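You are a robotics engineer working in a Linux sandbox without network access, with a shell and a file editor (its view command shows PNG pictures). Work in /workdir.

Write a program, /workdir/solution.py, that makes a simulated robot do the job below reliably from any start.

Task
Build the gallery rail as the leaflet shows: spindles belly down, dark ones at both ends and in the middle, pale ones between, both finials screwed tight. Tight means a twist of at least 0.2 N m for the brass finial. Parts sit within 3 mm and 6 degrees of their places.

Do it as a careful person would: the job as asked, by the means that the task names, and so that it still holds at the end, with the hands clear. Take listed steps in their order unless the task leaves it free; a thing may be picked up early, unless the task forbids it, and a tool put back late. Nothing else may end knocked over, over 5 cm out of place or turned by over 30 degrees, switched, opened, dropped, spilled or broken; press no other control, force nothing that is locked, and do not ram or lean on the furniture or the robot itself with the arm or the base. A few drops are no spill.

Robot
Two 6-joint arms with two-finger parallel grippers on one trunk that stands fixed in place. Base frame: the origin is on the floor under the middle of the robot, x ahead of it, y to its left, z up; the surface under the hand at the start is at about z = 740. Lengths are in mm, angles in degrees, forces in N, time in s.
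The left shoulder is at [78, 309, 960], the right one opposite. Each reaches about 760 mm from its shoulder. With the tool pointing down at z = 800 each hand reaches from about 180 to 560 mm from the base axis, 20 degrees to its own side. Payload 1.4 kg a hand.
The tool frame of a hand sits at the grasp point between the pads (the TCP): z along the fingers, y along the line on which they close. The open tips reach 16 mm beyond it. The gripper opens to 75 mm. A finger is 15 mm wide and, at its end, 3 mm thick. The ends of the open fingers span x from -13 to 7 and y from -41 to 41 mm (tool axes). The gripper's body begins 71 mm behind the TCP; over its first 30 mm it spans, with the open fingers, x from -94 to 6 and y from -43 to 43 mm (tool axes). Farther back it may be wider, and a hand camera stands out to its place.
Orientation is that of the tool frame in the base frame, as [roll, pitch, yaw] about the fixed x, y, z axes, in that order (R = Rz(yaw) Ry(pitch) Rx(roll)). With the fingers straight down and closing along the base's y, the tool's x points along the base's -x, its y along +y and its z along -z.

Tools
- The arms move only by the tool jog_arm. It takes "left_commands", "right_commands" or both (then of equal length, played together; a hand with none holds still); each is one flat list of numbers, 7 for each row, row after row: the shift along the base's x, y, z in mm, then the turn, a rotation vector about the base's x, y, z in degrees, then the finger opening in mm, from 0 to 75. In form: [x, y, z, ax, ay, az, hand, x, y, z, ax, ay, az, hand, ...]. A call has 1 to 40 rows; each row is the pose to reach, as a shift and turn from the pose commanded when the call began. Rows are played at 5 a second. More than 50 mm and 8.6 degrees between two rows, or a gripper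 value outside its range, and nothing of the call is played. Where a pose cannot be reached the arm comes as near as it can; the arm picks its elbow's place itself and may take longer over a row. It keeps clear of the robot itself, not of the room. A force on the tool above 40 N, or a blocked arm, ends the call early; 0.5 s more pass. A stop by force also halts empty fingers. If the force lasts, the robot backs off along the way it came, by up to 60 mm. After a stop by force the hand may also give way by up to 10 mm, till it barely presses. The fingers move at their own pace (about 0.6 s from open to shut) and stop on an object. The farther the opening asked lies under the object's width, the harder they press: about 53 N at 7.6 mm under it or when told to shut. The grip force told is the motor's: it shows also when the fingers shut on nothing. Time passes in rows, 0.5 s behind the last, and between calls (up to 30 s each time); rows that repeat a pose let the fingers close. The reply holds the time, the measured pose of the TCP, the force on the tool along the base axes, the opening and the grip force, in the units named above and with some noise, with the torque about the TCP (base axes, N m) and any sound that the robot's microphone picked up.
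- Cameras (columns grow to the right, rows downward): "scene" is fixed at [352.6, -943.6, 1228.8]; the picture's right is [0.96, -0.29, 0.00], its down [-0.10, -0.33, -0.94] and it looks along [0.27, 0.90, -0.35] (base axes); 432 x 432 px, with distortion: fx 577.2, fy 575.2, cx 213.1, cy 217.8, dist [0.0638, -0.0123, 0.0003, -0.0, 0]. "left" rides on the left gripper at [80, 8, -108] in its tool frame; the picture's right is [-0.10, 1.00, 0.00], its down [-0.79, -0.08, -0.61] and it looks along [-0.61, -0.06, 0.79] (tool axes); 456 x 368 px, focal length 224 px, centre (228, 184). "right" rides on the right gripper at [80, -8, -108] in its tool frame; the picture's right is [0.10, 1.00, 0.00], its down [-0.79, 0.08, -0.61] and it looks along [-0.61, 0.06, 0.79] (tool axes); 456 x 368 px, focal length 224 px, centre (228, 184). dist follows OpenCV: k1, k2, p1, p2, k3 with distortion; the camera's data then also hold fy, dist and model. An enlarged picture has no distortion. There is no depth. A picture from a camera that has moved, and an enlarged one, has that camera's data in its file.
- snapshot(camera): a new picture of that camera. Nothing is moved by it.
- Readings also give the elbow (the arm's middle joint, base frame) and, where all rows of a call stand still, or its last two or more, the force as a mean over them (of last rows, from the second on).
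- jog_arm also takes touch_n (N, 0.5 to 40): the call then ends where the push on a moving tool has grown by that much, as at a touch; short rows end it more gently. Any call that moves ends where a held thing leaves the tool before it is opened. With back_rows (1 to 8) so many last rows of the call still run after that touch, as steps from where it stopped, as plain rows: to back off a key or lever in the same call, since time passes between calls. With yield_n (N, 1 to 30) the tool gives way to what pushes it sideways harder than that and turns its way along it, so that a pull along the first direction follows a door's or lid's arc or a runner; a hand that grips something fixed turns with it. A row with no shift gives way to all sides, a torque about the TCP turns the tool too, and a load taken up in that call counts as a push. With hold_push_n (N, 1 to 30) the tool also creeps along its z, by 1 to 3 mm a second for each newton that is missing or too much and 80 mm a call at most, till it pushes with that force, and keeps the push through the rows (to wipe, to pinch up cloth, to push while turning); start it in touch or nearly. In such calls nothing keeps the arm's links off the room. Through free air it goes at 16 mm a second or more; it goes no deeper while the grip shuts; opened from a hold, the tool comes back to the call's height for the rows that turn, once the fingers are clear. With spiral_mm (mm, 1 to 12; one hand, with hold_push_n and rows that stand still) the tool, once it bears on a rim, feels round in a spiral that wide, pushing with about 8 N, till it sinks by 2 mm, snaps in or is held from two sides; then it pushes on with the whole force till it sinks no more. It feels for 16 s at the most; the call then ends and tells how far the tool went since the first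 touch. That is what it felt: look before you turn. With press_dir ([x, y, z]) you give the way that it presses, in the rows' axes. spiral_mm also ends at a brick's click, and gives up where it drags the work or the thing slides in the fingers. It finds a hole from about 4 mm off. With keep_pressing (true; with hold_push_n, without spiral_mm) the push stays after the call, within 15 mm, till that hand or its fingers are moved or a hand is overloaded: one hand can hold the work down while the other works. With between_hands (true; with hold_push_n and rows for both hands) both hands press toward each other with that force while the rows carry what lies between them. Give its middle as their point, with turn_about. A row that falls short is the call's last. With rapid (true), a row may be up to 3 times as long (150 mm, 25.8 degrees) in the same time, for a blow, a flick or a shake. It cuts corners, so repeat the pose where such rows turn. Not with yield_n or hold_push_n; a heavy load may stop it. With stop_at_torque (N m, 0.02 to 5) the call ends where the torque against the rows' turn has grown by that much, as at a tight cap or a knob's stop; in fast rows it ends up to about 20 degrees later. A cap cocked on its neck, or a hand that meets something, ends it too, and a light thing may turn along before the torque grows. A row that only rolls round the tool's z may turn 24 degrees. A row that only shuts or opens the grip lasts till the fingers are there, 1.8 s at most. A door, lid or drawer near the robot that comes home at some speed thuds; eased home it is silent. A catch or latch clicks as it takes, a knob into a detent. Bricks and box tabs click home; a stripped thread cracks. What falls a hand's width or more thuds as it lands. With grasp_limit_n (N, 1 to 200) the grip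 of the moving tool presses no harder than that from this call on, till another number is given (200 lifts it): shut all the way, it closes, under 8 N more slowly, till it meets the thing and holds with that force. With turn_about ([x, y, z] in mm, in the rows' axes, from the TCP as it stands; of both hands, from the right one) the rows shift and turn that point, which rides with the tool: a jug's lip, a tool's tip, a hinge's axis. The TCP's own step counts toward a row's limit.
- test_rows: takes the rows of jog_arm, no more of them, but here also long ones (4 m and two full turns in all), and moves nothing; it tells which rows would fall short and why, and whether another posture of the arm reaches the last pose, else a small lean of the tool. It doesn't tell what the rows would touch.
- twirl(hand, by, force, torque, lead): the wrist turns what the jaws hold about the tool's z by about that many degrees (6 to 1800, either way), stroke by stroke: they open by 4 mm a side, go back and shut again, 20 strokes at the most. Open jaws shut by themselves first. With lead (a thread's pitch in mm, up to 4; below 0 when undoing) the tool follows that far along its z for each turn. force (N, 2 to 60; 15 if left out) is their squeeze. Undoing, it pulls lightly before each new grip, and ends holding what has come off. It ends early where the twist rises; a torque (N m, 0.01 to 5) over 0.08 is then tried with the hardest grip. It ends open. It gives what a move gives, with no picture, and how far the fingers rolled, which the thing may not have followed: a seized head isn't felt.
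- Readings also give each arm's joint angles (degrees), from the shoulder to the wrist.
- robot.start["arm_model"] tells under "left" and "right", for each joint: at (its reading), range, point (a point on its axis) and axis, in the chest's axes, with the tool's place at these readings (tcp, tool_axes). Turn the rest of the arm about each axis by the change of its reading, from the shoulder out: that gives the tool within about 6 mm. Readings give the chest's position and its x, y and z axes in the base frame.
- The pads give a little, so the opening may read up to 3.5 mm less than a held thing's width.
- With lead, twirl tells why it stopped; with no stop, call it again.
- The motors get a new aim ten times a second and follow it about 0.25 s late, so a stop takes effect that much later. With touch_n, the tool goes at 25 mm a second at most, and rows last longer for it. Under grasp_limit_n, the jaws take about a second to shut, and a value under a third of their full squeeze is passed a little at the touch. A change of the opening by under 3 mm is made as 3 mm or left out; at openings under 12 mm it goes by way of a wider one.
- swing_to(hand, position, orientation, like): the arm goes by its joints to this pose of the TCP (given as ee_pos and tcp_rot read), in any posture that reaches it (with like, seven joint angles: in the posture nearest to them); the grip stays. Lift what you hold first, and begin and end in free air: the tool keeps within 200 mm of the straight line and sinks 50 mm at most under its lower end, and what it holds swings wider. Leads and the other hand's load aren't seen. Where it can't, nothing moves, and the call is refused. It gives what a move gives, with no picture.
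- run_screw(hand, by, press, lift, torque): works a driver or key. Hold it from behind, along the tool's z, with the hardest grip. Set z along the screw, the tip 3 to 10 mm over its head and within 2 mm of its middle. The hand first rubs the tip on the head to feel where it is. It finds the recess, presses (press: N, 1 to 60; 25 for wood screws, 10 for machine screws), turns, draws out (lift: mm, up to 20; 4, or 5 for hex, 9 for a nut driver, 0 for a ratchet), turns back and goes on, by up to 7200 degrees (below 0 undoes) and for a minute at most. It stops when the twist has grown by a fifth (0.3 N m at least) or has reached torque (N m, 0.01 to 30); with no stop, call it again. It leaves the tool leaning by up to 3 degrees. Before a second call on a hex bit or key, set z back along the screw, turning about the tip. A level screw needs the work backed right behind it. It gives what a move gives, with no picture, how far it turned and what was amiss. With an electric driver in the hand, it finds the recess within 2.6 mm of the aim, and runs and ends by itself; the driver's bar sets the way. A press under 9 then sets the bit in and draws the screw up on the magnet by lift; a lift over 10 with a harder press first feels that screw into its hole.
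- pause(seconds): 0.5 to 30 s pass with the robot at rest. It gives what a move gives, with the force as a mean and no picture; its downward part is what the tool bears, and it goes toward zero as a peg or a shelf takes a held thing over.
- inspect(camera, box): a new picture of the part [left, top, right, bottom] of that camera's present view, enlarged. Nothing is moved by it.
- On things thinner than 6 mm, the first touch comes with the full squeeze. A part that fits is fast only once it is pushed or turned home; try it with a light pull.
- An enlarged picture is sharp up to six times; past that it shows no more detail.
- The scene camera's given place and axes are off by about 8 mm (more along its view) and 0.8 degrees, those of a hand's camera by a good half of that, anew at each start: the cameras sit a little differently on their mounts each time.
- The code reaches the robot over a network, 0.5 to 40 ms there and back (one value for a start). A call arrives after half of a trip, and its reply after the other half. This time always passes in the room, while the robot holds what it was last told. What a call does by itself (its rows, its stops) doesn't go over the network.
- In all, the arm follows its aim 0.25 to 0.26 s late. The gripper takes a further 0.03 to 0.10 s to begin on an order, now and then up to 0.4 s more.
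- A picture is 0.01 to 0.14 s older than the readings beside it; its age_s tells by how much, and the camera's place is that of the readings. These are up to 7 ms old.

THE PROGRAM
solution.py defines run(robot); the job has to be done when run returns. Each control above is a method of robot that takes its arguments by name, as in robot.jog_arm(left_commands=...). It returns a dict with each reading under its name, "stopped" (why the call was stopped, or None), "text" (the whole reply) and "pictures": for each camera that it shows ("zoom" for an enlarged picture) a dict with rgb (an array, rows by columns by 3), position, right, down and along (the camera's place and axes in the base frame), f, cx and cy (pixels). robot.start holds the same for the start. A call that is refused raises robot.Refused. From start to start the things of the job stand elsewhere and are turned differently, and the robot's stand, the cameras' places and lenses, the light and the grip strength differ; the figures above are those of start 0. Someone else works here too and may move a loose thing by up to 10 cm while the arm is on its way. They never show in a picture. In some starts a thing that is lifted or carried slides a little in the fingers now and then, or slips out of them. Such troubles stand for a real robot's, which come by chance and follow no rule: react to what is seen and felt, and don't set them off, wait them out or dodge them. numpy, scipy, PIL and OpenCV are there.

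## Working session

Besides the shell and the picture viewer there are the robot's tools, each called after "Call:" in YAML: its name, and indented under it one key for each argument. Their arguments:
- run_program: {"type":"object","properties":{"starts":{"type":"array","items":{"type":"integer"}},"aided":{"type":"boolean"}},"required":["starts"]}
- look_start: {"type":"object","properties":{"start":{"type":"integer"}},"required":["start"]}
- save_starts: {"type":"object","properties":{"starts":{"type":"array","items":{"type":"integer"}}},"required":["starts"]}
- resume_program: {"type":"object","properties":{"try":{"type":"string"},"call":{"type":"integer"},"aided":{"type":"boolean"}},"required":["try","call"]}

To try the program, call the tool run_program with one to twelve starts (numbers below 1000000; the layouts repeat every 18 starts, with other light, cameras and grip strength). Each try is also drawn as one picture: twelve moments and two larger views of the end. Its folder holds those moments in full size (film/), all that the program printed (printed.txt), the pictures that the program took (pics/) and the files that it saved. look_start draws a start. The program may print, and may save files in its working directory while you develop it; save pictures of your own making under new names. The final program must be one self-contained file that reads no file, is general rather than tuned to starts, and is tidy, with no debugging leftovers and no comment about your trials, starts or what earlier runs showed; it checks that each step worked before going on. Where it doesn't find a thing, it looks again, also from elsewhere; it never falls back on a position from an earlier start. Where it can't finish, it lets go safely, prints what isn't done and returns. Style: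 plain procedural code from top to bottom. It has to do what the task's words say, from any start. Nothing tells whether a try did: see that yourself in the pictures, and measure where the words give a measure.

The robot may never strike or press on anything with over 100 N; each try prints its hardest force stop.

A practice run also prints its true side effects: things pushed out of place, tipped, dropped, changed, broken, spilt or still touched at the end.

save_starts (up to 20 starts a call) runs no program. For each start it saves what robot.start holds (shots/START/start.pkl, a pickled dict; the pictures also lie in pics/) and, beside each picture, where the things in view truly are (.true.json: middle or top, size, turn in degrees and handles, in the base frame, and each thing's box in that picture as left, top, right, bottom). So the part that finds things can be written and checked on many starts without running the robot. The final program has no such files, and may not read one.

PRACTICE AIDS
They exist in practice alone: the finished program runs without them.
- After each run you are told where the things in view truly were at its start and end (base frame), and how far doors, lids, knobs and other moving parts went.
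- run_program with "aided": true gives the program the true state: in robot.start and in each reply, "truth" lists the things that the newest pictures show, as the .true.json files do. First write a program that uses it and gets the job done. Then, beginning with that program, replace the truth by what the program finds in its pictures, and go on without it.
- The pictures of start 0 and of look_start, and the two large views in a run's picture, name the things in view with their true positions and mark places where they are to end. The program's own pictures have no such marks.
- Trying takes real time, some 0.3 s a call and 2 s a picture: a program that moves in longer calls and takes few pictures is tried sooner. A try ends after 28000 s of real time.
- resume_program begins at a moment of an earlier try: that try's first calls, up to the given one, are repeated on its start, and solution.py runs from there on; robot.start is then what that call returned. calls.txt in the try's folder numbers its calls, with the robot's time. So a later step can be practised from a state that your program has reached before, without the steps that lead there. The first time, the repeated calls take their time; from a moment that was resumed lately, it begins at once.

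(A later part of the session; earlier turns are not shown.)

```bash
cd /workdir; cat src/00_head.py src/10_geom.py src/20_edges.py src/30_motion.py
```

```text
"""Builds the gallery rail: posts, spindles, top rail and finials, in the leaflet's order.

The arms' readings are off by some degrees, so each arm is first calibrated on the holes of the
two rails. All parts are then found, gripped and set in by fitting their outlines to pictures
from the hand cameras. Lengths are in mm, angles in degrees; a pose is (position, rotation).
"""
import itertools

import cv2
import numpy as np
from scipy import ndimage
from scipy.spatial.transform import Rotation

# ---------------------------------------------------------------- the kit and the robot

TABLE = 740.0
RAIL_LENGTH = 470.0
PITCH = 430.0 / 9
ROD_AT = 215.0
SOCKETS = (np.arange(8) - 3.5) * PITCH
DARK, PALE = "red", "tan"
PATTERN = [DARK, PALE, PALE, DARK, DARK, PALE, PALE, DARK]
BLOCK_SLOTS = (np.arange(4) - 1.5) * 44.0
TENON = 12.0
RAILS = ("bottom", "top")
# Length, width and height of the boards, and the places and radii of their holes.
BOARD = {"bottom": (RAIL_LENGTH, 50.0, 20.0), "top": (RAIL_LENGTH, 32.0, 14.0), "block": (180.0, 56.0, 22.0)}
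HOLES = {"bottom": [(s, 4.3) for s in SOCKETS],
         "top": [(-ROD_AT, 3.5)] + [(s, 4.3) for s in SOCKETS] + [(ROD_AT, 3.5)],
         "block": []}
# Turned parts as (height, radius) from the lower end up.
PROFILE = {
    "spindle": [(0, 2.2), (2, 4), (12, 4), (12, 8), (20, 8), (23.5, 5.2), (33, 8.9), (36, 8.9), (56, 4.7), (61.3, 4.6),
                (63.5, 6.7), (64.7, 6.7), (67, 4.7), (70, 7), (82, 7), (82, 4), (92, 4), (94, 2.2)],
    "post": [(0, 12), (16, 12), (22, 9.5), (27, 12), (43, 12), (48, 9.5), (54, 12), (70, 12)],
    "finial": [(0, 8.5), (12.5, 8.5), (16.8, 12.5), (27, 12.5), (35, 2.5)],
    "rod": [(0, 2.9), (95, 2.9)]}
# A post with its rod standing out of it.
PROFILE["stem"] = PROFILE["post"] + [(70, 2.9), (95, 2.9)]
# The slopes at which a finial's axis comes to lie: on its head's side, tipped onto its foot, or on its cone.
FINIAL_SLOPES = (0, 13, -51)

# At what height a part is gripped, and its radius there.
GRIP_AT = {"spindle": 77.0, "post": 56.0, "finial": 23.0, "rod": 62.0}
GRIP_RADIUS = {"spindle": 7.0, "post": 12.0, "finial": 13.0, "rod": 3.0, "top": 16.0}
# The bottom rail is worked on at this distance, where a hand can stand upright over its rods.
WORK_X = 435.0
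RAILS_APART = 95.0
# Kind, colour and number of all things, in the order in which they are looked for.
KIT = [("bottom", "red", 1), ("top", "red", 1), ("block", "tan", 2), ("spindle", DARK, 4), ("spindle", PALE, 4),
       ("post", "red", 2), ("finial", "brass", 2)]
# Where the parts belong: kind, colour, place along the bottom rail, height over the table, and how deep they go in.
SEATS = ([("post", "red", side * ROD_AT, 20.0, 95.0) for side in (1, -1)]
         + [("spindle", colour, place, 8.0, TENON) for colour, place in zip(PATTERN, SOCKETS)]
         + [("top", "red", 0.0, 90.0, 25.0)]
         + [("finial", "brass", side * ROD_AT, 110.0, 5.0) for side in (1, -1)])
# A finial that is set on its rod is this many turns from home.
FINIAL_TURNS = 6.0
# The twist that is aimed at, and the least that will do where the pads slide first, in N m.
TWIST, LEAST_TWIST = 0.36, 0.24
# The part of the table that is searched, in cells, and the share of an outline that proves a thing.
CELL = 3.0
PLAN = np.array(np.meshgrid(np.arange(170, 880, CELL), np.arange(-640, 640, CELL), indexing="ij"))
GOOD_FIT = 0.45

HANDS = ("left", "right")
SIDE = {"left": 1, "right": -1}
OTHER = {"left": "right", "right": "left"}
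JOINTS = [0, 1, 3, 4, 5, 6]
LINK_MASS = [1.47, 0.98, 0.47, 0.4, 0.7]
# Half the backlash of the first joint and of the wrist's middle joint.
BASE_PLAY, WRIST_PLAY = 0.07, 0.12
# A finger's outline as (tool z, thickness, reach toward the tool's -x).
FINGER = [(15.5, 2.9, 4), (6, 4.6, 11), (-12, 7.6, 20), (-30, 15, 36), (-48, 23, 62), (-62, 23, 94)]
# The gripper's body, the wrist and the camera, as boxes (low corner, high corner) in the tool's frame.
HAND_BOXES = np.array([[[-94, -62, -105], [8, 62, -62]], [[-94, -50, -215], [8, 50, -105]],
                       [[0, -24, -150], [100, 24, -92]]], float)
# The wrist's first joint, in the tool's frame.
WRIST = np.array([-44.0, 0, -240])
# The robot's trunk and stand, with the room that a hand leaves them: front, half the width, and top.
TRUNK = np.array([165.0, 450, 1000])
# Nothing on the table reaches up to the first height, save the finials on the gallery, which stay under the second.
CLEAR, OVER_FINIALS = 868.0, 900.0
UP = np.array([0.0, 0.0, 1.0])
ZERO = np.zeros(3)


class Trouble(Exception):
    """A step that went wrong."""


# ---------------------------------------------------------------- geometry and kinematics

def turn(vector):
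    return cv2.Rodrigues(np.radians(np.asarray(vector, float)))[0]


def turn_vector(rotation):
    return Rotation.from_matrix(rotation).as_rotvec(degrees=True)


def unit(v):
    return v / (np.linalg.norm(v, axis=-1, keepdims=True) + 1e-12)


def yawed(angle):
    return turn([0, 0, angle])


def heading(v):
    return np.degrees(np.arctan2(v[1], v[0]))


def wrap(angle, period=360):
    return (angle + period / 2) % period - period / 2


def tool_rotation(yaw, pitch):
    """Fingers down, then leant forward by pitch, with 'forward' at the heading yaw."""
    return yawed(yaw) @ turn([0, -pitch, 0]) @ np.diag([-1.0, 1.0, -1.0])


def shortest_turn(a, b):
    """The rotation that takes the direction a to the direction b."""
    axis = np.cross(a, b)
    return turn(unit(axis) * np.degrees(np.arctan2(np.linalg.norm(axis), a @ b)))


def compose(a, b):
    return a[0] + a[1] @ b[0], a[1] @ b[1]


def placed(pose, points):
    return pose[0] + points @ pose[1].T


def inverse(a):
    return -a[1].T @ a[0], a[1].T


def shifted(pose, shift):
    return pose[0] + np.asarray(shift, float), pose[1]


def read_arm(start, hand):
    """The arm's model, its camera's mount and its still unknown errors."""
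    model, picture = start["arm_model"][hand], start["pictures"][hand]
    chest = np.array(start["chest position"], float)
    tool = np.array(model["tcp"]) + chest, Rotation.from_matrix(np.array(model["tool_axes"]).T).as_matrix()
    return {"at": np.array(model["at"])[JOINTS], "range": np.array(model["range"])[JOINTS], "tool": tool,
            "points": np.array(model["point"])[JOINTS] + chest, "axes": unit(np.array(model["axis"])[JOINTS]),
            "mount": compose(inverse(tool), picture_pose(picture)), "errors": ERROR_MEAN.copy(), "grey": np.zeros(2),
            "f": picture["f"], "centre": np.array([picture["cx"], picture["cy"]]), "size": np.array(np.shape(picture["rgb"])[1::-1])}


def picture_pose(picture):
    axes = np.array([picture["right"], picture["down"], picture["along"]], float).T
    return np.array(picture["position"], float), Rotation.from_matrix(axes).as_matrix()


def forward(arm, q):
    """The tool's pose and each joint's point and axis at the joint angles q."""
    shift, rotation, points, axes = ZERO, np.eye(3), [], []
    for point, axis, angle in zip(arm["points"], arm["axes"], q - arm["at"]):
        points.append(shift + rotation @ point)
        axes.append(rotation @ axis)
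        step = turn(axis * angle)
        shift, rotation = shift + rotation @ (point - step @ point), rotation @ step
    return compose((shift, rotation), arm["tool"]), np.array(points), np.array(axes)


def solve_joints(arm, pose, near=None):
    """The joint angles for a pose, sought near some angles first, and how far they fall short of it."""
    q = np.array(arm["at"] if near is None else near, float)
    for _ in range(40):
        (p, rotation), points, axes = forward(arm, q)
        miss = np.r_[pose[0] - p, 3 * turn_vector(pose[1] @ rotation.T)]
        jacobian = np.vstack([np.radians(np.cross(axes, p - points)).T, 3 * axes.T])
        step = np.linalg.solve(jacobian.T @ jacobian + 0.02 * np.eye(6), jacobian.T @ miss)
        new = np.clip(q + step * min(1, 25 / (np.abs(step).max() + 1e-9)), *arm["range"].T)
        if np.abs(new - q).max() < 0.002:
            break
        q = new
    found = q, np.linalg.norm(miss)
    if near is None or found[1] < 5:
        return found
    # The wrist may have to roll the long way round.
    return min(found, solve_joints(arm, pose), key=lambda option: option[1])


# An arm's errors: 6 joint offsets, 4 sags per N m, the base's shift and tilt, the camera's shift and turn.
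ERROR_MEAN = np.r_[np.zeros(6), 0.06, 0.05, 0.35, 0.5, np.zeros(11)]
ERROR_SPREAD = np.r_[1, 1.2, 1.2, 3.5, 3, 3, 0.04, 0.06, 0.15, 0.4, 15, 6, 4, 0.3, 0.3, 4, 4, 4, 0.5, 0.5, 0.5]


def gravity_torques(arm, q):
    (_, rotation), points, axes = forward(arm, q)
    centres = np.array([(points[1] + points[2]) / 2, (points[2] + points[3]) / 2, points[3], points[4],
                        points[5] + 50 * rotation[:, 2]])
    weights = np.outer(LINK_MASS, -0.00981 * UP)
    return np.array([np.cross(centres[i - 1:] - points[i], weights[i - 1:]).sum(0) @ axes[i] for i in range(1, 5)])


def joint_errors(arm, q):
    torques = gravity_torques(arm, q)
    return arm["errors"][:6] + np.r_[0, arm["errors"][6:10] * torques, 0] + np.eye(6)[4] * WRIST_PLAY * np.tanh(torques[3] / 0.03)


def base_error(arm):
    tilt = turn(np.r_[arm["errors"][13:15], 0])
    return arm["errors"][10:13] + arm["points"][0] - tilt @ arm["points"][0], tilt


def true_tool(arm, q):
    """Where the tool truly is when its motors read q."""
    return compose(base_error(arm), forward(arm, q + joint_errors(arm, q))[0])


def true_mount(arm):
    return compose(arm["mount"], (arm["errors"][15:18], turn(arm["errors"][18:21])))


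def joints_for(arm, pose, q=None):
    """The motor angles that bring the tool truly to a pose, and their room to the joints' ends."""
    free = dict(arm, range=arm["range"] + [-8, 8])
    q, miss = solve_joints(free, compose(inverse(base_error(arm)), pose), q)
    q = q - joint_errors(arm, q - joint_errors(arm, q))
    low, high = arm["range"].T + [[0, 0, 32, 0, 0, 0], [0, 0, 0, 0, 0, 0]]
    return q, min((q - low).min(), (high - q).min()) if miss < 0.3 else -10 - miss


# ---------------------------------------------------------------- outlines and edge fitting

def project(view, points):
    """Pixel places of points, and their depths."""
    local = (points - view["camera"][0]) @ view["camera"][1]
    depth = np.maximum(local[..., 2:], 1.0)
    return local[..., :2] / depth * view["f"] + view["centre"], depth[..., 0]


def on_plane(view, pixels, height):
    """Where the rays through these pixels meet a level plane."""
    rays = np.c_[(pixels - view["centre"]) / view["f"], np.ones(len(pixels))] @ view["camera"][1].T
    return view["camera"][0] + rays * ((height - view["camera"][0][2]) / np.minimum(rays[:, 2], -1e-3))[:, None]


def sample(image, pixels):
    """Bilinear values of an image at pixel places; zero outside it."""
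    flat = pixels.reshape(-1, 2).astype(np.float32)
    grid = np.pad(flat, ((0, -len(flat) % 256 or 256), (0, 0))).reshape(-1, 256, 2)
    values = cv2.remap(image, grid, None, cv2.INTER_LINEAR)
    return values.reshape(-1, *image.shape[2:])[:len(flat)].reshape(*pixels.shape[:-1], *image.shape[2:])


def finger_corners(gap, side):
    return np.array([[x, side * (gap / 2 + y), z] for z, thick, reach in FINGER
                     for x, y in ((6, 0), (6, thick), (-reach, 0), (-reach, 0.6 * thick))])


def free_mask(view):
    """1 where the picture isn't covered by the gripper itself, or by the other one if that is beside it."""
    if "free" not in view:
        mask = np.ones(view["rgb"].shape[:2], np.uint8)
        for tool, opening in [(view["tool"], view["gap"])] + view.get("beside", []):
            pieces = [np.array(list(itertools.product((-94, 9), (-64, 64), (-130, -61))), float)]
            for side in (-1, 1):
                corners = finger_corners(opening, side)
                pieces += [corners[i:i + 8] for i in range(0, len(corners) - 4, 4)]
            for piece in pieces:
                pixels = project(view, tool[0] + piece @ tool[1].T)[0]
                cv2.fillConvexPoly(mask, cv2.convexHull(np.clip(pixels, -9000, 9000).round().astype(np.int32)), 0)
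        grow = 2 * int(1 + view["f"] / 250) + 1
        view["free"] = cv2.erode(mask, np.ones((grow, grow), np.uint8), borderValue=0).astype(np.float32)
    return view["free"]


def edge_tensor(view, blur):
    """Products of the colour gradients (xx, xy, yy), weighing hue more than shade."""
    if ("edges", blur) not in view:
        sharp, soft = (cv2.GaussianBlur(view["rgb"].astype(np.float32), (0, 0), size) for size in (blur, blur + 3))
        mix = np.array([[1.6, 2, 1 / 3], [0, -2, 1 / 3], [-1.6, 0, 1 / 3]], np.float32)
        dx, dy = ((cv2.Scharr(sharp, -1, *way, scale=(blur + 0.5) / 32) / (soft + 20)) @ mix for way in ((1, 0), (0, 1)))
        view["edges", blur] = np.dstack([(dx * dx).sum(2), (dx * dy).sum(2), (dy * dy).sum(2)])
    return view["edges", blur]


def edge_response(view, blur, pixels, normals):
    """The strength of the edge across each normal, and how much (0 to 1) it looks like an outline."""
    xx, xy, yy = np.moveaxis(sample(edge_tensor(view, blur), pixels), -1, 0)
    nx, ny = normals[..., 0], normals[..., 1]
    across = np.maximum(xx * nx * nx + 2 * xy * nx * ny + yy * ny * ny, 0)
    return np.sqrt(across), across / (across + 5 * np.maximum(xx + yy - across, 0) + 0.03 ** 2)


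def turned_outline(kind, eye):
    """Points and tangents of a turned part's outline, seen from eye; all in the part's own frame."""
    profile = np.array(PROFILE[kind], float)
    closed = np.vstack([[profile[0, 0], 0], profile, [profile[-1, 0], 0]])
    away, toward = np.hypot(eye[0], eye[1]) + 1e-6, np.arctan2(eye[1], eye[0])
    dh, dr = np.diff(closed, axis=0).T
    grazing = (closed[:-1, 1] * dh + dr * (eye[2] - closed[:-1, 0])) / (away * np.maximum(dh, 1e-6))
    angles = np.arccos(np.clip(grazing, -1, 1))
    rows = []
    for i, (h, r) in enumerate(closed[:-1]):
        if abs(grazing[i]) < 1:
            count = max(1, int(np.hypot(dh[i], dr[i]) / 1.2))
            rows += [(h + t * dh[i], r + t * dr[i], angles[i], dh[i], dr[i], 0) for t in (np.arange(count) + 0.5) / count]
        if i and dh[i - 1] * dr[i] < dh[i] * dr[i - 1]:
            count = int(abs(angles[i] - angles[i - 1]) * r / 0.8 + 0.5)
            rows += [(h, r, angles[i - 1] + (k + 0.5) / count * (angles[i] - angles[i - 1]), 0, 0, 1) for k in range(count)]
    h, r, angle, up, out, around = np.tile(np.array(rows), (2, 1)).T
    angle = toward + angle * np.repeat([1, -1], len(rows))
    cos, sin = np.cos(angle), np.sin(angle)
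    points = np.c_[r * cos, r * sin, h]
    tangents = unit(np.c_[out * cos - around * sin, out * sin + around * cos, up])
    seen = ~hidden_by_turned(kind, points, eye, -0.12)
    return points[seen], tangents[seen]


def hidden_by_turned(kind, points, eye, grow):
    """Whether a turned part, grown by some mm, lies between points and the eye (in the part's frame)."""
    heights, radii = np.array(PROFILE[kind], float).T
< truncated lines 323-360 >
..., b, t in lines]))


def hidden_by(kind, pose, points, eye):
    """Whether a part at a pose lies between points and the eye."""
    points, eye = (points - pose[0]) @ pose[1], (eye - pose[0]) @ pose[1]
    if kind in PROFILE:
        return hidden_by_turned(kind, points, eye, 1.0)
    length, width, height = BOARD[kind]
    ends = [(np.array(corner) - points) / (eye - points + 1e-9)
            for corner in ([-length / 2 - 1, -width / 2 - 1, 0], [length / 2 + 1, width / 2 + 1, height])]
    enter, leave = np.minimum(*ends).max(1), np.maximum(*ends).min(1)
    return (enter < leave) & (leave > 0.01) & (enter < 1)


def visible_outline(view, kind, pose, others):
    """The outline's points that the view shows, and the outline's normals there in the picture."""
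    eye = view["camera"][0]
    if kind in (-1, 1):
        points, tangents = fingertip_outline(kind)
    elif kind in PROFILE:
        points, tangents = turned_outline(kind, (eye - pose[0]) @ pose[1])
    else:
        points, tangents = board_outline(kind, (eye - pose[0]) @ pose[1], pose[0][2] > TABLE + 30)
    points, tangents = pose[0] + points @ pose[1].T, tangents @ pose[1].T
    pixels, depth = project(view, points)
    seen = (depth > 20) & ((sample(free_mask(view), pixels) > 0.9) | (kind in (-1, 1)))
    for other, other_pose in others:
        if seen.any():
            seen[seen] = ~hidden_by(other, other_pose, points[seen], eye)
    along = unit(project(view, points + 0.1 * tangents)[0] - pixels)
    return points[seen], np.c_[along[:, 1], -along[:, 0]][seen]


def slide(direction, spread, search=0):
    """A freedom of a fitted part: a shift, with its expected size and the range that is searched."""
    return {"shift": np.asarray(direction, float), "axis": ZERO, "about": ZERO, "spread": spread, "search": search}


def swivel(axis, about, spread, search=0):
    """A freedom of a fitted part: a turn about a point."""
    return {"shift": ZERO, "axis": np.asarray(axis, float), "about": about, "spread": spread, "search": search}


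def displaced(pose, freedoms, amounts):
    for freedom, amount in zip(freedoms[::-1], amounts[::-1]):
        rotation = turn(freedom["axis"] * amount)
        pose = compose((freedom["shift"] * amount + freedom["about"] - rotation @ freedom["about"], rotation), pose)
    return pose


def motions(points, freedoms, amounts):
    """How each point moves for one unit of each freedom."""
    shift = sum(f["shift"] * a for f, a in zip(freedoms, amounts))
    return np.array([f["shift"] + np.radians(np.cross(f["axis"], points - f["about"] - shift)) for f in freedoms])


def search_outline(views, kind, pose, freedoms, others):
    """The amounts of the freedoms, out of a grid, at which the outline lies best on edges."""
    none = np.zeros(len(freedoms))
    parts = [(view, *visible_outline(view, kind, pose, others)) for view in views]
    parts = [(view, points[::1 + len(points) // 150], normals[::1 + len(points) // 150])
             for view, points, normals in parts if len(points) > 3]
    if not parts:
        return none
    rates = np.max([np.linalg.norm(project(view, points + motions(points, freedoms, none))[0]
                                   - project(view, points)[0], axis=2).mean(1) for view, points, _ in parts], axis=0)
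    ranges = np.array([f["search"] for f in freedoms], float)
    step = 2.5
    while np.prod(2 * np.ceil(ranges * rates / step) + 1) > 6000:
        step *= 1.2
    grid = np.array(list(itertools.product(*[np.linspace(-r, r, 2 * int(np.ceil(r * rate / step)) + 1)
                                             for r, rate in zip(ranges, rates)])))
    score = 0
    for view, points, normals in parts:
        pixels = project(view, points + np.tensordot(grid, motions(points, freedoms, none), 1))[0]
        score = score + edge_response(view, max(1.5, round(step / 2)), pixels, normals)[1].sum(1)
    return grid[np.argmax(score * (1 - 0.04 * ((grid / (ranges + 1e-9)) ** 2).sum(1)))]


def edge_offsets(view, pixels, normals, reach):
    """For each outline point the way to the best edge along its normal, and that edge's quality."""
    offsets = np.arange(-reach, reach + 0.1, 0.5)
    strength, quality = edge_response(view, 1.0, pixels[:, None] + offsets[:, None] * normals[:, None], normals[:, None])
    peak = (strength[:, 1:-1] >= strength[:, :-2]) & (strength[:, 1:-1] > strength[:, 2:])
    merit = peak * (quality * np.sqrt(strength) * np.exp(-0.5 * (offsets / (0.7 * reach)) ** 2))[:, 1:-1]
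    rows, best = np.arange(len(pixels)), merit.argmax(1) + 1
    low, mid, high = (strength[rows, np.clip(best + k, 0, len(offsets) - 1)] for k in (-2, 0, 2))
    between = np.clip(0.5 * (low - high) / np.minimum(low - 2 * mid + high, -1e-9), -0.5, 0.5)
    return offsets[best] + between, quality[rows, best] * (merit.max(1) > 0)


def fit_outline(views, kind, pose, freedoms, others=()):
    """Fits a part to the views' edges. Gives its pose, the share of its outline found, and the points found."""
    amounts = search_outline(views, kind, pose, freedoms, others)
    prior = np.diag([f["spread"] ** -2.0 for f in freedoms])
    found = total = 0
    for reach in (7, 5, 4, 3, 3, 2.5, 2.5):
        normal, right, found, total = prior.copy(), -prior @ amounts, 0, 0
        for view in views:
            points, normals = visible_outline(view, kind, displaced(pose, freedoms, amounts), others)
            if len(points):
                pixels = project(view, points)[0]
                offsets, quality = edge_offsets(view, pixels, normals, reach)
                rates = ((project(view, points + 0.01 * motions(points, freedoms, amounts))[0] - pixels) * normals).sum(2) * 100
                weights = quality / (1 + (offsets / (0.3 * reach)) ** 2) ** 2
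                normal += (rates * weights) @ rates.T
                right += (rates * weights) @ offsets
                found, total = found + ((quality > 0.4) & (np.abs(offsets) < 1.5)).sum(), total + len(points)
        amounts = amounts + np.linalg.solve(normal, right)
    return displaced(pose, freedoms, amounts), found / max(total, 1), found


# ---------------------------------------------------------------- moving and looking

def note(job, reply):
    """Keeps a reply's readings, and follows how far each arm lags in the backlash of its first joint."""
    before = {hand: read_joints(job, hand)[0] for hand in HANDS}
    job["reading"].update(reply)
    for hand in HANDS:
        job["lag"][hand] = np.clip(job["lag"][hand] + before[hand] - read_joints(job, hand)[0], -BASE_PLAY, BASE_PLAY)
    return reply


def read_pose(job, hand):
    return (np.array(job["reading"][hand + "_ee_pos"], float),
            Rotation.from_euler("xyz", job["reading"][hand + "_tcp_rot"], degrees=True).as_matrix())


def read_joints(job, hand, pose=None):
    rough = np.array(job["reading"][hand + "_joint angles"], float)[JOINTS]
    return solve_joints(job["arm"][hand], pose or read_pose(job, hand), rough)[0]


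def link_joints(job, hand, pose=None):
    return read_joints(job, hand, pose) + np.eye(6)[0] * job["lag"][hand]


def here(job, hand):
    """The tool's true pose."""
    return true_tool(job["arm"][hand], link_joints(job, hand))


def gap(job, hand):
    return job["reading"][hand + "_finger_gap"]


def play(job, paths, **options):
    """Plays equally long lists of motor poses, one for each moving hand. Tells why it was stopped."""
    for first in range(0, len(next(iter(paths.values()))), 40):
        rows = {}
        for hand, path in paths.items():
            p, rotation = job["command"][hand]
            rows[hand + "_commands"] = [float(x) for pose in path[first:first + 40] for x in
                                        (*(pose[0] - p), *turn_vector(pose[1] @ rotation.T), job["opening"][hand])]
        reply = note(job, job["robot"].jog_arm(**rows, **options))
        stopped = reply["stopped"] or ("out of reach" if "out of reach" in reply["text"] else None)
        for hand, path in paths.items():
            job["command"][hand] = read_pose(job, hand) if stopped else path[first:first + 40][-1]
        if stopped and ("passed its limit" in stopped or "blocked" in stopped):
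            job["barred"] += [path[-1] for path in paths.values()]
            raise Trouble("the arm met something on its way")
        if stopped:
            return stopped
    return None


def motor_pose(job, hand, pose):
    arm = job["arm"][hand]
    return forward(arm, joints_for(arm, pose, read_joints(job, hand))[0])[0]


def line(job, starts, ends, step):
    """Straight paths for the hands between motor poses; the tools turn as their joints would take them."""
    joints = {hand: [solve_joints(job["arm"][hand], pose, read_joints(job, hand))[0] for pose in (starts[hand], ends[hand])]
              for hand in ends}
    count = int(np.ceil(max(max(np.linalg.norm(ends[hand][0] - starts[hand][0]) / step for hand in ends), 1)))
    while True:
        paths = {}
        for hand, (a, b) in joints.items():
            whole = turn_vector(ends[hand][1] @ starts[hand][1].T)
            wide = np.linalg.norm(whole) > 60 or abs(b[5] - a[5]) > 90
            paths[hand] = [(starts[hand][0] + t * (ends[hand][0] - starts[hand][0]),
                            forward(job["arm"][hand], a + t * (b - a))[0][1] if wide else turn(whole * t) @ starts[hand][1])
                           for t in np.arange(1, count + 1) / count]
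        turns = [np.linalg.norm(turn_vector(b[1] @ a[1].T))
                 for hand, path in paths.items() for a, b in zip([starts[hand]] + path, path)]
        if max(turns) < min(8, 2 + step / 4) or count > 150:
            return paths
        count += 1 + count // 8


def over_all(job, hand, tool):
    """A tool pose raised till the hand and its load are over all things."""
    return above(tool, job["load"].get(hand), OVER_FINIALS if job["things"] and job["top"]["seat"] else CLEAR)


def raised(job, hand, path):
    """A path of motor poses with those raised at which the hand or its load would hang too low."""
    arm, q, rows = job["arm"][hand], read_joints(job, hand), []
    for pose in path:
        q = solve_joints(arm, pose, q)[0]
        tool = true_tool(arm, q)
        rows.append(shifted(pose, over_all(job, hand, tool)[0] - tool[0]))
    return rows


def split_rows(job, paths):
    """The paths with their long rows split, so that the robot accepts them."""
    paths = {hand: [job["command"][hand]] + path for hand, path in paths.items()}
    lengths = np.max([np.linalg.norm(np.diff([p for p, _ in path], axis=0), axis=1) for path in paths.values()], axis=0)
    return {hand: [shifted(b, t * (a[0] - b[0])) for a, b, length in zip(path, path[1:], lengths)
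                   for t in np.linspace(1, 0, 2 + int(length / 48))[1:]] for hand, path in paths.items()}


def move(job, poses, step=35, hold=0, high=False, **options):
    """Takes the tools in straight lines to true poses, by some mm a row. Tells why it was stopped."""
    paths = line(job, job["command"], {hand: motor_pose(job, hand, pose) for hand, pose in poses.items()}, step)
    if high:
        paths = split_rows(job, {hand: raised(job, hand, path) + path[-1:] for hand, path in paths.items()})
    return play(job, {hand: path + path[-1:] * hold for hand, path in paths.items()}, **options)


def travel(job, poses, step=35, high=False):
    """A move through free air, with time to settle; what is left of the way after a stop or a lost aim is made up."""
    for _ in range(3):
        stopped = move(job, poses, step, 1 + int(step / 8), high)
        check_loads(job)
        astray = [hand for hand in poses if np.linalg.norm(read_pose(job, hand)[0] - job["command"][hand][0]) > 16
                  or np.linalg.norm(turn_vector(read_pose(job, hand)[1] @ job["command"][hand][1].T)) > 3.5]
        if not stopped and not astray:
            return
        for hand in astray:
            job["command"][hand] = read_pose(job, hand)


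def check_loads(job):
    for hand, (kind, _) in list(job["load"].items()):
        if gap(job, hand) < GRIP_RADIUS[kind] / 2:
            del job["load"][hand]
            job["carried"] = job["carried"] if job["load"] else None
            raise Trouble(f"a {kind} slipped out of the {hand} hand")


def rise(job, hands):
    """Takes the tools straight up till they are over all things."""
    tops = {hand: over_all(job, hand, here(job, hand)) for hand in hands}
    if any(top[0][2] > here(job, hand)[0][2] + 6 for hand, top in tops.items()):
        travel(job, tops, 20)


def fly(job, poses):
    """Takes the tools up, and over all things to poses."""
    rise(job, poses)
    travel(job, poses, high=True)


def set_fingers(job, openings, **options):
    job["opening"].update(openings)
    return play(job, {hand: [job["command"][hand]] * 2 for hand in openings}, **options)


def park_pose(hand):
    return np.array([270.0, SIDE[hand] * 440, 1000]), tool_rotation(SIDE[hand] * 15, 0)


def park(job, hands):
    away = [hand for hand in hands if np.linalg.norm(here(job, hand)[0] - park_pose(hand)[0]) > 25]
    if away:
        fly(job, {hand: park_pose(hand) for hand in away})


def place_view(job, view):
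    """Sets a view's true camera and tool poses and its colour cast, as they are known now."""
    arm = job["arm"][view["hand"]]
    view["grey"] = arm["grey"]
    view["tool"] = true_tool(arm, view["q"])
    view["camera"] = compose(view["tool"], true_mount(arm))
    return view


def look(job, hand, box=None):
    """A view from a hand's camera, of the whole picture or of a box in it."""
    if box is None:
        picture = job["robot"].snapshot(camera=hand)["pictures"][hand]
    else:
        picture = job["robot"].inspect(camera=hand, box=[int(round(x)) for x in box])["pictures"]["zoom"]
    tool = compose(picture_pose(picture), inverse(job["arm"][hand]["mount"]))
    return place_view(job, {"hand": hand, "rgb": np.asarray(picture["rgb"]), "f": picture["f"], "gap": gap(job, hand),
                            "centre": np.array([picture["cx"], picture["cy"]]) - 0.5, "q": link_joints(job, hand, tool)})


def look_at(job, hand, points, margin):
    """An enlarged view that holds the points with some mm round them."""
    arm = job["arm"][hand]
    size = arm["size"]
    pixels, depth = project(dict(arm, camera=compose(here(job, hand), true_mount(arm))), np.atleast_2d(points))
    room = (margin * arm["f"] / np.maximum(depth, 40))[:, None]
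    low, high = np.clip((pixels - room).min(0), 0, size), np.clip((pixels + room).max(0), 0, size)
    span = size * np.clip(((high - low) / size).max(), 1 / 6, 1)
    low = np.clip((low + high - span) / 2, 0, size - span)
    return look(job, hand, [*low, *(low + span)])


def look_wide(job, hand):
    """The two quarters of the picture that the gripper leaves free, each enlarged."""
    width, height = job["arm"][hand]["size"]
    return [look(job, hand, [left, 0, left + width / 2, height / 2]) for left in (0, width / 2)]
```

```bash
cd /workdir; cat src/40_calib.py
```

```text
# ---------------------------------------------------------------- colours and holes

def colour_ratios(view):
    log = np.log(cv2.GaussianBlur(view["rgb"].astype(np.float32), (0, 0), 1.0) + 6)
    return log[..., :1] - log[..., 1:]


def table_grey(view):
    """The log ratios red/green and red/blue of the table's top in a wide view."""
    ratios = colour_ratios(view)
    rows, columns = np.mgrid[4:ratios.shape[0]:8, 4:ratios.shape[1]:8].reshape(2, -1)
    ground = on_plane(view, np.c_[columns, rows], TABLE)
    table = (free_mask(view)[rows, columns] > 0) & (np.abs(ground[:, :2] - [460, 0]) < [230, 560]).all(1)
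    found = ratios[rows, columns][table | (table.sum() < 60)]
    return np.median(found[found[:, 1] <= np.percentile(found[:, 1], 75)], axis=0)


def ramp(values, low, high):
    return np.clip((values - low) / (high - low), 0, 1).astype(np.float32)


def colour_map(view, colour):
    """How much (0 to 1) each pixel looks like any wood, the red wood, the blocks' wood or brass."""
    if ("colour", colour) not in view:
        red, warm = np.moveaxis(colour_ratios(view) - view["grey"], -1, 0)
        ruddy = red - 0.33 * warm
        view["colour", colour] = free_mask(view) * {
            "wood": lambda: ramp(warm, 0.22, 0.4),
            "red": lambda: ramp(warm, 0.3, 0.5) * ramp(ruddy, 0.085, 0.12),
            "tan": lambda: ramp(warm, 0.25, 0.42) * ramp(ruddy, 0.125, 0.095) * ramp(ruddy, -0.04, 0),
            "brass": lambda: ramp(warm, 0.3, 0.55) * ramp(ruddy, 0.005, -0.025)}[colour]()
    return view["colour", colour]


def find_holes(view):
    """Pixel places of small dark spots with wood all round them."""
    red = cv2.GaussianBlur(view["rgb"][..., 0].astype(np.float32), (0, 0), 0.8)
    ground = cv2.morphologyEx(red, cv2.MORPH_CLOSE, cv2.getStructuringElement(cv2.MORPH_ELLIPSE, (33, 33)))
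    labels, _ = ndimage.label(red < 0.65 * ground)
    wood, spots = colour_map(view, "wood"), []
    for label, box in enumerate(ndimage.find_objects(labels), 1):
        if any(part.start < 4 or part.stop > size - 4 for part, size in zip(box, red.shape)):
            continue
        box = tuple(slice(part.start - 4, part.stop + 4) for part in box)
        spot = labels[box] == label
        if not 5 <= spot.sum() < 900:
            continue
        wide = ndimage.binary_dilation(spot, iterations=2)
        ring = ndimage.binary_dilation(wide, iterations=2) & ~wide
        light = np.median(red[box][ring])
        if wood[box][ring].mean() > 0.9 and red[box][spot].min() < 0.58 * light:
            weight = ramp(red[box], 0.85 * light, 0.5 * light) * wide
            spots.append((np.mgrid[box] * weight).sum((1, 2))[::-1] / weight.sum())
    return np.array(spots).reshape(-1, 2)


def board_pose(place):
    """The pose of a board that lies on the table at (x, y, heading)."""
    return np.array([place[0], place[1], TABLE]), yawed(place[2])


def on_board(kind, pose, along, across=0.0):
    """Points on a board's top."""
    along, across = np.broadcast_arrays(np.asarray(along, float), across)
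    return pose[0] + np.stack([along, across, np.full(along.shape, BOARD[kind][2])], -1) @ pose[1].T


def colour_at(views, colour, points):
    """The mean of a colour at points over the views that show them, and whether any does."""
    pixels = [project(view, points)[0] for view in views]
    seen = sum(sample(free_mask(view), p) for view, p in zip(views, pixels))
    return sum(sample(colour_map(view, colour), p) for view, p in zip(views, pixels)) / np.maximum(seen, 0.5), seen > 0.5


def hole_rows(points):
    """Rows of evenly spaced points: for each the points' numbers and their steps along the row."""
    rows = []
    for i, j in itertools.combinations(range(len(points)), 2):
        if not 0.8 < np.linalg.norm(points[j] - points[i]) / PITCH < 1.25 or any({i, j} <= set(r[0]) for r in rows):
            continue
        row = {0: i, 1: j}
        for way in (1, -1):
            for _ in range(9):
                last, before = sorted(row)[::-way][:2]
                pace = (points[row[last]] - points[row[before]]) / abs(last - before)
                misses = [np.linalg.norm(points - points[row[last]] - n * pace, axis=1) / (2 + 2 * n) for n in (1, 2, 3)]
                n = next((n for n, miss in enumerate(misses) if miss.min() < 1), None)
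                if n is None:
                    break
                row[last + way * (n + 1)] = int(misses[n].argmin())
        if len(row) >= 4:
            rows.append((list(row.values()), np.array(list(row))))
    return rows


def hole_rays(views):
    """The rays to the holes that the views from one place show."""
    for view in views:
        if "holes" not in view:
            view["holes"] = find_holes(view)
    return np.vstack([(view["holes"] - view["centre"]) / view["f"] for view in views])


def ray_points(view, rays, height):
    return on_plane(view, rays * view["f"] + view["centre"], height)


def rail_place(view, kind, rays, along):
    pace, middle = np.polyfit(along, ray_points(view, rays, TABLE + BOARD[kind][2]), 1)
    return np.r_[middle[:2], heading(pace)]


def rail_misfit(views, kind, pose, scale):
    """How many points on a rail lack its colour, or beside it have it, and how many points were seen."""
    half, centre = BOARD[kind][1] / 2, on_board(kind, pose, 0)
    along, across = (a.ravel() for a in np.meshgrid(np.arange(-273, 274, 14.0), [-half - 6, -half + 4, half - 4, half + 6]))
    inside = (np.abs(along) < RAIL_LENGTH / 2) & (np.abs(across) < half)
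    points, eye = on_board(kind, pose, along, across), centre + (views[0]["camera"][0] - centre) / scale
    flank = hidden_by(kind, pose, eye + (points - eye) * (eye[2] - TABLE) / (eye[2] - centre[2]), eye) & ~inside
    wood, seen = colour_at(views, "red", centre + (points - centre) * scale)
    return (np.abs(wood - inside) * (seen & ~flank)).sum(), seen.sum()


def name_holes(views):
    """Tells by the rails' ends and widths which holes the views from one place show: {rail: (rays, places along it)}."""
    rays, named = hole_rays(views), {}
    points = ray_points(views[0], rays, TABLE + BOARD["bottom"][2])
    for members, steps in hole_rows(points):
        pace = np.polyfit(steps, points[members], 1)[0]
        steps, guesses = steps * np.sign(pace[1]), []
        for kind, middle in itertools.product(RAILS, np.arange(steps.max() - 5.5, steps.min() + 5.6)):
            along = (steps - middle) * PITCH
            pose = board_pose(rail_place(views[0], kind, rays[members], along))
            misfit, seen = rail_misfit(views, kind, pose, np.linalg.norm(pace) / PITCH)
            guesses.append((misfit + 4 * (np.abs(steps - middle) > 5).sum(), seen, kind, along))
        guesses.sort(key=lambda guess: guess[0])
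        if len(guesses) > 1 and guesses[0][0] < min(0.2 * guesses[0][1], guesses[1][0] - 3):
            _, _, kind, along = guesses[0]
            real = np.abs(along) < HOLES[kind][-1][0] + 1
            if real.sum() > len(named.get(kind, [[]])[0]):
                named[kind] = rays[members][real], along[real]
    return named


def match_holes(views, poses, gate):
    """Like name_holes, but by nearness to where the rails' holes are expected."""
    rays, named = hole_rays(views), {}
    for kind, pose in poses.items():
        along = np.array([place for place, _ in HOLES[kind]])
        holes = on_board(kind, pose, along)
        apart = np.linalg.norm(ray_points(views[0], rays, holes[0, 2])[:, None] - holes, axis=2)
        near = apart.min(1) < gate
        if near.sum() >= 2:
            named[kind] = rays[near], along[apart.argmin(1)[near]]
    return named


# ---------------------------------------------------------------- calibration

def error_motions(arm, view, points):
    """How points seem to move, for the camera, with each of the arm's errors."""
    base = base_error(arm)
    _, pivots, axes = forward(arm, view["q"] + joint_errors(arm, view["q"]))
    pivots, axes = base[0] + pivots @ base[1].T, axes @ base[1].T
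    eye, camera_axes = view["camera"][0], view["camera"][1].T

    def swing(axis, pivot):
        return np.radians(np.cross(axis, points - pivot))

    joints = [swing(axis, pivot) for axis, pivot in zip(axes, pivots)]
    return -np.array(joints + [joints[i + 1] * torque for i, torque in enumerate(gravity_torques(arm, view["q"]))]
                     + [way + 0 * points for way in np.eye(3)] + [swing(axis, pivots[0]) for axis in np.eye(3)[:2]]
                     + [way + 0 * points for way in camera_axes] + [swing(axis, eye) for axis in camera_axes])


def ray_rates(view, points, moves):
    """The rays to points, and their change with each of the moves."""
    local, moves = (points - view["camera"][0]) @ view["camera"][1], moves @ view["camera"][1]
    rays = local[:, :2] / local[:, 2:]
    return rays.ravel(), ((moves[..., :2] - moves[..., 2:] * rays) / local[:, 2:]).reshape(len(moves), -1).T


def solve_errors(job, sightings, places):
    """Adjusts both arms' errors and the rails' places to the holes and fingertips seen. Gives each rail sighting's miss."""
    count = len(ERROR_MEAN)
    first = {"left": 0, "right": count, **{kind: 2 * count + 3 * i for i, kind in enumerate(places)}}
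    spread = np.r_[ERROR_SPREAD, ERROR_SPREAD, [100, 100, 30] * len(places)]
    play_of_joints = np.array([0.03, 0.03, 0.03, 0.04, 0.06, 0.08])
    for softness in (0.1, 0.1, 0.3, 0.5, 0.5, 0.5):
        normal, misses = np.diag(spread ** -2.0), []
        right = np.concatenate([ERROR_MEAN - job["arm"][hand]["errors"] for hand in HANDS] + [ZERO] * len(places)) / spread ** 2
        for number, (view, named) in enumerate(sightings):
            arm, own = job["arm"][view["hand"]], slice(first[view["hand"]], first[view["hand"]] + count)
            place_view(job, view)
            offsets, rates = [], []
            for kind, (rays, where) in named.items():
                points = (on_board(kind, board_pose(places[kind]), where) if kind in RAILS
                          else view["tool"][0] + where @ view["tool"][1].T)
                moves = np.zeros((len(spread), *points.shape))
                moves[own] = error_motions(arm, view, points)
                if kind in RAILS:
                    moves[first[kind]:first[kind] + 2] = np.eye(3)[:2, None]
                    moves[first[kind] + 2] = np.radians(np.cross(UP, points - board_pose(places[kind])[0]))
                else:
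                    moves[own][:15] = 0
                predicted, rate = ray_rates(view, points, moves)
                offsets.append(rays.ravel() - predicted)
                rates.append(rate)
                if kind in RAILS:
                    misses.append((np.median(np.linalg.norm(offsets[-1].reshape(-1, 2), axis=1)), number, kind))
            if named:
                offset, rate = np.concatenate(offsets), np.vstack(rates)
                loose = rate[:, own][:, :6] * play_of_joints
                weight = np.linalg.inv(np.diag(0.0008 ** 2 + (offset * softness) ** 2) + loose @ loose.T)
                normal += rate.T @ weight @ rate
                right += rate.T @ weight @ offset
        step = np.linalg.solve(normal, right)
        for hand in HANDS:
            job["arm"][hand]["errors"] += step[first[hand]:first[hand] + count]
        for kind in places:
            places[kind] = places[kind] + step[first[kind]:first[kind] + 3]
    return misses


def fit_arms(job, stations, tips):
    """Calibrates both arms on the views from all stations. Gives the rails' poses, or None if it didn't work out."""
    for _ in range(2):
        sightings = [(views[0], name_holes([place_view(job, view) for view in views])) for views in stations]
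        while True:
            found = {kind: [rail_place(view, kind, *named[kind]) for view, named in sightings if kind in named] for kind in RAILS}
            places = {kind: np.median(found[kind], axis=0) for kind in RAILS if found[kind]}
            miss, number, kind = max(solve_errors(job, sightings + tips, places), default=(0, 0, None))
            if miss < 0.012:
                break
            del sightings[number][1][kind]
    for gate in (8, 3):
        poses = {kind: board_pose(place) for kind, place in places.items()}
        sightings = [(views[0], match_holes([place_view(job, view) for view in views], poses, gate)) for views in stations]
        solve_errors(job, sightings + tips, places)
    seen = [sum(view["hand"] == hand and bool(named) for view, named in sightings) for hand in HANDS]
    return {kind: board_pose(place) for kind, place in places.items()} if len(places) == 2 and min(seen) >= 6 else None


def see_fingertips(job, hand):
    """Where the camera sees the tips of the open fingers."""
    tips = []
    for side in (-1, 1):
        tool, tip = here(job, hand), np.array([[5, side * 39.2, 15.5]])
        view = look_at(job, hand, tool[0] + (tip - [0, 0, 6]) @ tool[1].T, 22)
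        fitted, share, _ = fit_outline([view], side, view["tool"], [slide(way, 6, 11) for way in view["camera"][1].T[:2]])
        if share > 0.65:
            ray = (project(view, fitted[0] + tip @ fitted[1].T)[0] - view["centre"]) / view["f"]
            tips.append((view, {"finger": (ray, tip)}))
    return tips


# Tool poses (x, y, z, yaw, pitch) of the left hand for looking round; the right hand's are mirrored.
ROUND = [(330, 80, 1000, 0, 20), (300, 130, 1000, 0, 0), (300, 420, 1000, 0, 0), (400, 430, 1000, 0, 22),
         (440, 230, 1000, 0, 22), (430, 400, 970, -65, 22), (420, 170, 970, 55, 22)]
CLOSER = [(480, 130, 930, -80, 12), (420, 60, 910, -20, 0), (430, 120, 920, -25, 45), (510, 200, 920, -50, 32),
          (400, 120, 910, 25, 18)]
GALLERY_LOOKOUT = 320, 140, 960, 0, 25
# What is added to them in one round after another, so as to look from elsewhere.
ELSEWHERE = [(0, 0, 0, 0, 0), (60, 0, -15, 0, 8), (-15, 50, -30, 12, -8)]


def lookout(hand, spot):
    x, y, z, yaw, pitch = spot
    return np.array([x, SIDE[hand] * y, z], float), tool_rotation(SIDE[hand] * yaw, pitch)


def calibrate(job):
    """Finds each arm's errors from pictures of the rails' holes and of its fingertips. Gives the rails' poses and the views."""
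    for lean in (0, 8, -8):
        stations, tips = [], []
        for hand in HANDS:
            tips += see_fingertips(job, hand)
            for spot in ROUND + CLOSER:
                job["opening"][hand] = 75 if spot in CLOSER[1:3] else 0
                travel(job, {hand: lookout(hand, np.add(spot, [0, 0, 0, lean, 0]))})
                if job["opening"][hand]:
                    set_fingers(job, {hand: 75})
                    tips += see_fingertips(job, hand)
                stations.append(look_wide(job, hand))
            greys = [table_grey(view) for views in stations for view in views if view["hand"] == hand]
            job["arm"][hand]["grey"] = np.median(greys, axis=0)
            job["opening"][hand] = 75
            park(job, [hand])
        rails = fit_arms(job, stations, tips)
        if rails:
            return rails, [place_view(job, view) for views in stations for view in views]
        for hand in HANDS:
            job["arm"][hand]["errors"] = ERROR_MEAN.copy()
    raise Trouble("the two rails weren't found")
```

```bash
cd /workdir; sed -n 84,100p runs/058_start5412/calls.txt; echo; sed -n 84,100p runs/058_start9001/calls.txt; ls -la runs/058_start6313/pics | tail -5; ls -la runs/058_start6313 runs/058_start7216 runs/058_start8100 runs/058_start5412 runs/058_start9001; cat runs/058_start7216/printed.txt; tail -3 runs/058_start7216/calls.txt; tail -3 runs/058_start8100/calls.txt; free -m
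```

```text
84 87.0 s inspect
85 89.4 s jog_arm
86 89.4 s inspect
87 89.4 s inspect
88 93.4 s jog_arm
89 93.4 s inspect
90 93.4 s inspect
91 97.5 s jog_arm
92 101.6 s jog_arm
93 102.0 s inspect
94 102.6 s inspect
95 105.0 s jog_arm
96 106.1 s jog_arm
97 107.2 s jog_arm
98 108.3 s jog_arm
99 109.6 s jog_arm
100 110.8 s jog_arm

84 87.3 s inspect
85 89.6 s jog_arm
86 89.7 s inspect
87 89.7 s inspect
88 93.7 s jog_arm
89 93.7 s inspect
90 93.7 s inspect
91 97.8 s jog_arm
92 101.9 s jog_arm
93 102.3 s inspect
94 102.7 s inspect
95 104.7 s jog_arm
96 105.8 s jog_arm
97 106.8 s jog_arm
98 107.8 s jog_arm
99 108.9 s jog_arm
100 109.8 s jog_arm
-rw-r--r-- 1 agent agent 224461 Jan  1  1970 100_zoom.png
-rw-r--r-- 1 agent agent    197 Jan  1  1970 103_zoom.json
-rw-r--r-- 1 agent agent 215332 Jan  1  1970 103_zoom.png
-rw-r--r-- 1 agent agent    195 Jan  1  1970 104_zoom.json
-rw-r--r-- 1 agent agent 218905 Jan  1  1970 104_zoom.png
runs/058_start5412:
total 1364
drwxr-xr-x   4 agent agent    4096 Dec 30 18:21 .
drwxr-xr-x 155 agent agent    4096 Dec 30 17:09 ..
-rw-r--r--   1 agent agent   23369 Jan  1  1970 calls.txt
drwxr-xr-x   2 agent agent    4096 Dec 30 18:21 film
-rw-r--r--   1 agent agent 1216037 Jan  1  1970 film.png
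drwxr-xr-x   2 agent agent   20480 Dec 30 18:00 pics
-rw-r--r--   1 agent agent      55 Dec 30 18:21 printed.txt
-rw-r--r--   1 agent agent  116348 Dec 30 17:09 solution.py

runs/058_start6313:
total 1284
drwxr-xr-x   4 agent agent    4096 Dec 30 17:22 .
drwxr-xr-x 155 agent agent    4096 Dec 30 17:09 ..
-rw-r--r--   1 agent agent    1620 Jan  1  1970 calls.txt
drwxr-xr-x   2 agent agent    4096 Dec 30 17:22 film
-rw-r--r--   1 agent agent 1171767 Jan  1  1970 film.png
drwxr-xr-x   2 agent agent    4096 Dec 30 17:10 pics
-rw-r--r--   1 agent agent       0 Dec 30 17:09 printed.txt
-rw-r--r--   1 agent agent  116348 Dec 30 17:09 solution.py

runs/058_start7216:
total 132
drwxr-xr-x   4 agent agent   4096 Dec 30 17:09 .
drwxr-xr-x 155 agent agent   4096 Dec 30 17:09 ..
drwxr-xr-x   2 agent agent   4096 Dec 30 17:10 .link
drwxr-xr-x   2 agent agent   4096 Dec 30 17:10 pics
-rw-r--r--   1 agent agent      0 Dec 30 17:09 printed.txt
-rw-r--r--   1 agent agent 116348 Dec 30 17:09 solution.py

runs/058_start8100:
total 132
drwxr-xr-x   4 agent agent   4096 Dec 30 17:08 .
drwxr-xr-x 155 agent agent   4096 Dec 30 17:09 ..
drwxr-xr-x   2 agent agent   4096 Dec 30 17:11 .link
drwxr-xr-x   2 agent agent   4096 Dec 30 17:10 pics
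-rw-r--r--   1 agent agent      0 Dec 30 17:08 printed.txt
-rw-r--r--   1 agent agent 116348 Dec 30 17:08 solution.py

runs/058_start9001:
total 1368
drwxr-xr-x   4 agent agent    4096 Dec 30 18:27 .
drwxr-xr-x 155 agent agent    4096 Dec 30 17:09 ..
-rw-r--r--   1 agent agent   26227 Jan  1  1970 calls.txt
drwxr-xr-x   2 agent agent    4096 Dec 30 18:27 film
-rw-r--r--   1 agent agent 1218022 Jan  1  1970 film.png
drwxr-xr-x   2 agent agent   16384 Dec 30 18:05 pics
-rw-r--r--   1 agent agent      55 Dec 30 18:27 printed.txt
-rw-r--r--   1 agent agent  116348 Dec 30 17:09 solution.py
               total        used        free      shared  buff/cache   available
Mem:            3984         395        3564          13         287        3589
Swap:              0           0           0tail: cannot open 'runs/058_start7216/calls.txt' for reading: No such file or directory
tail: cannot open 'runs/058_start8100/calls.txt' for reading: No such file or directory
```

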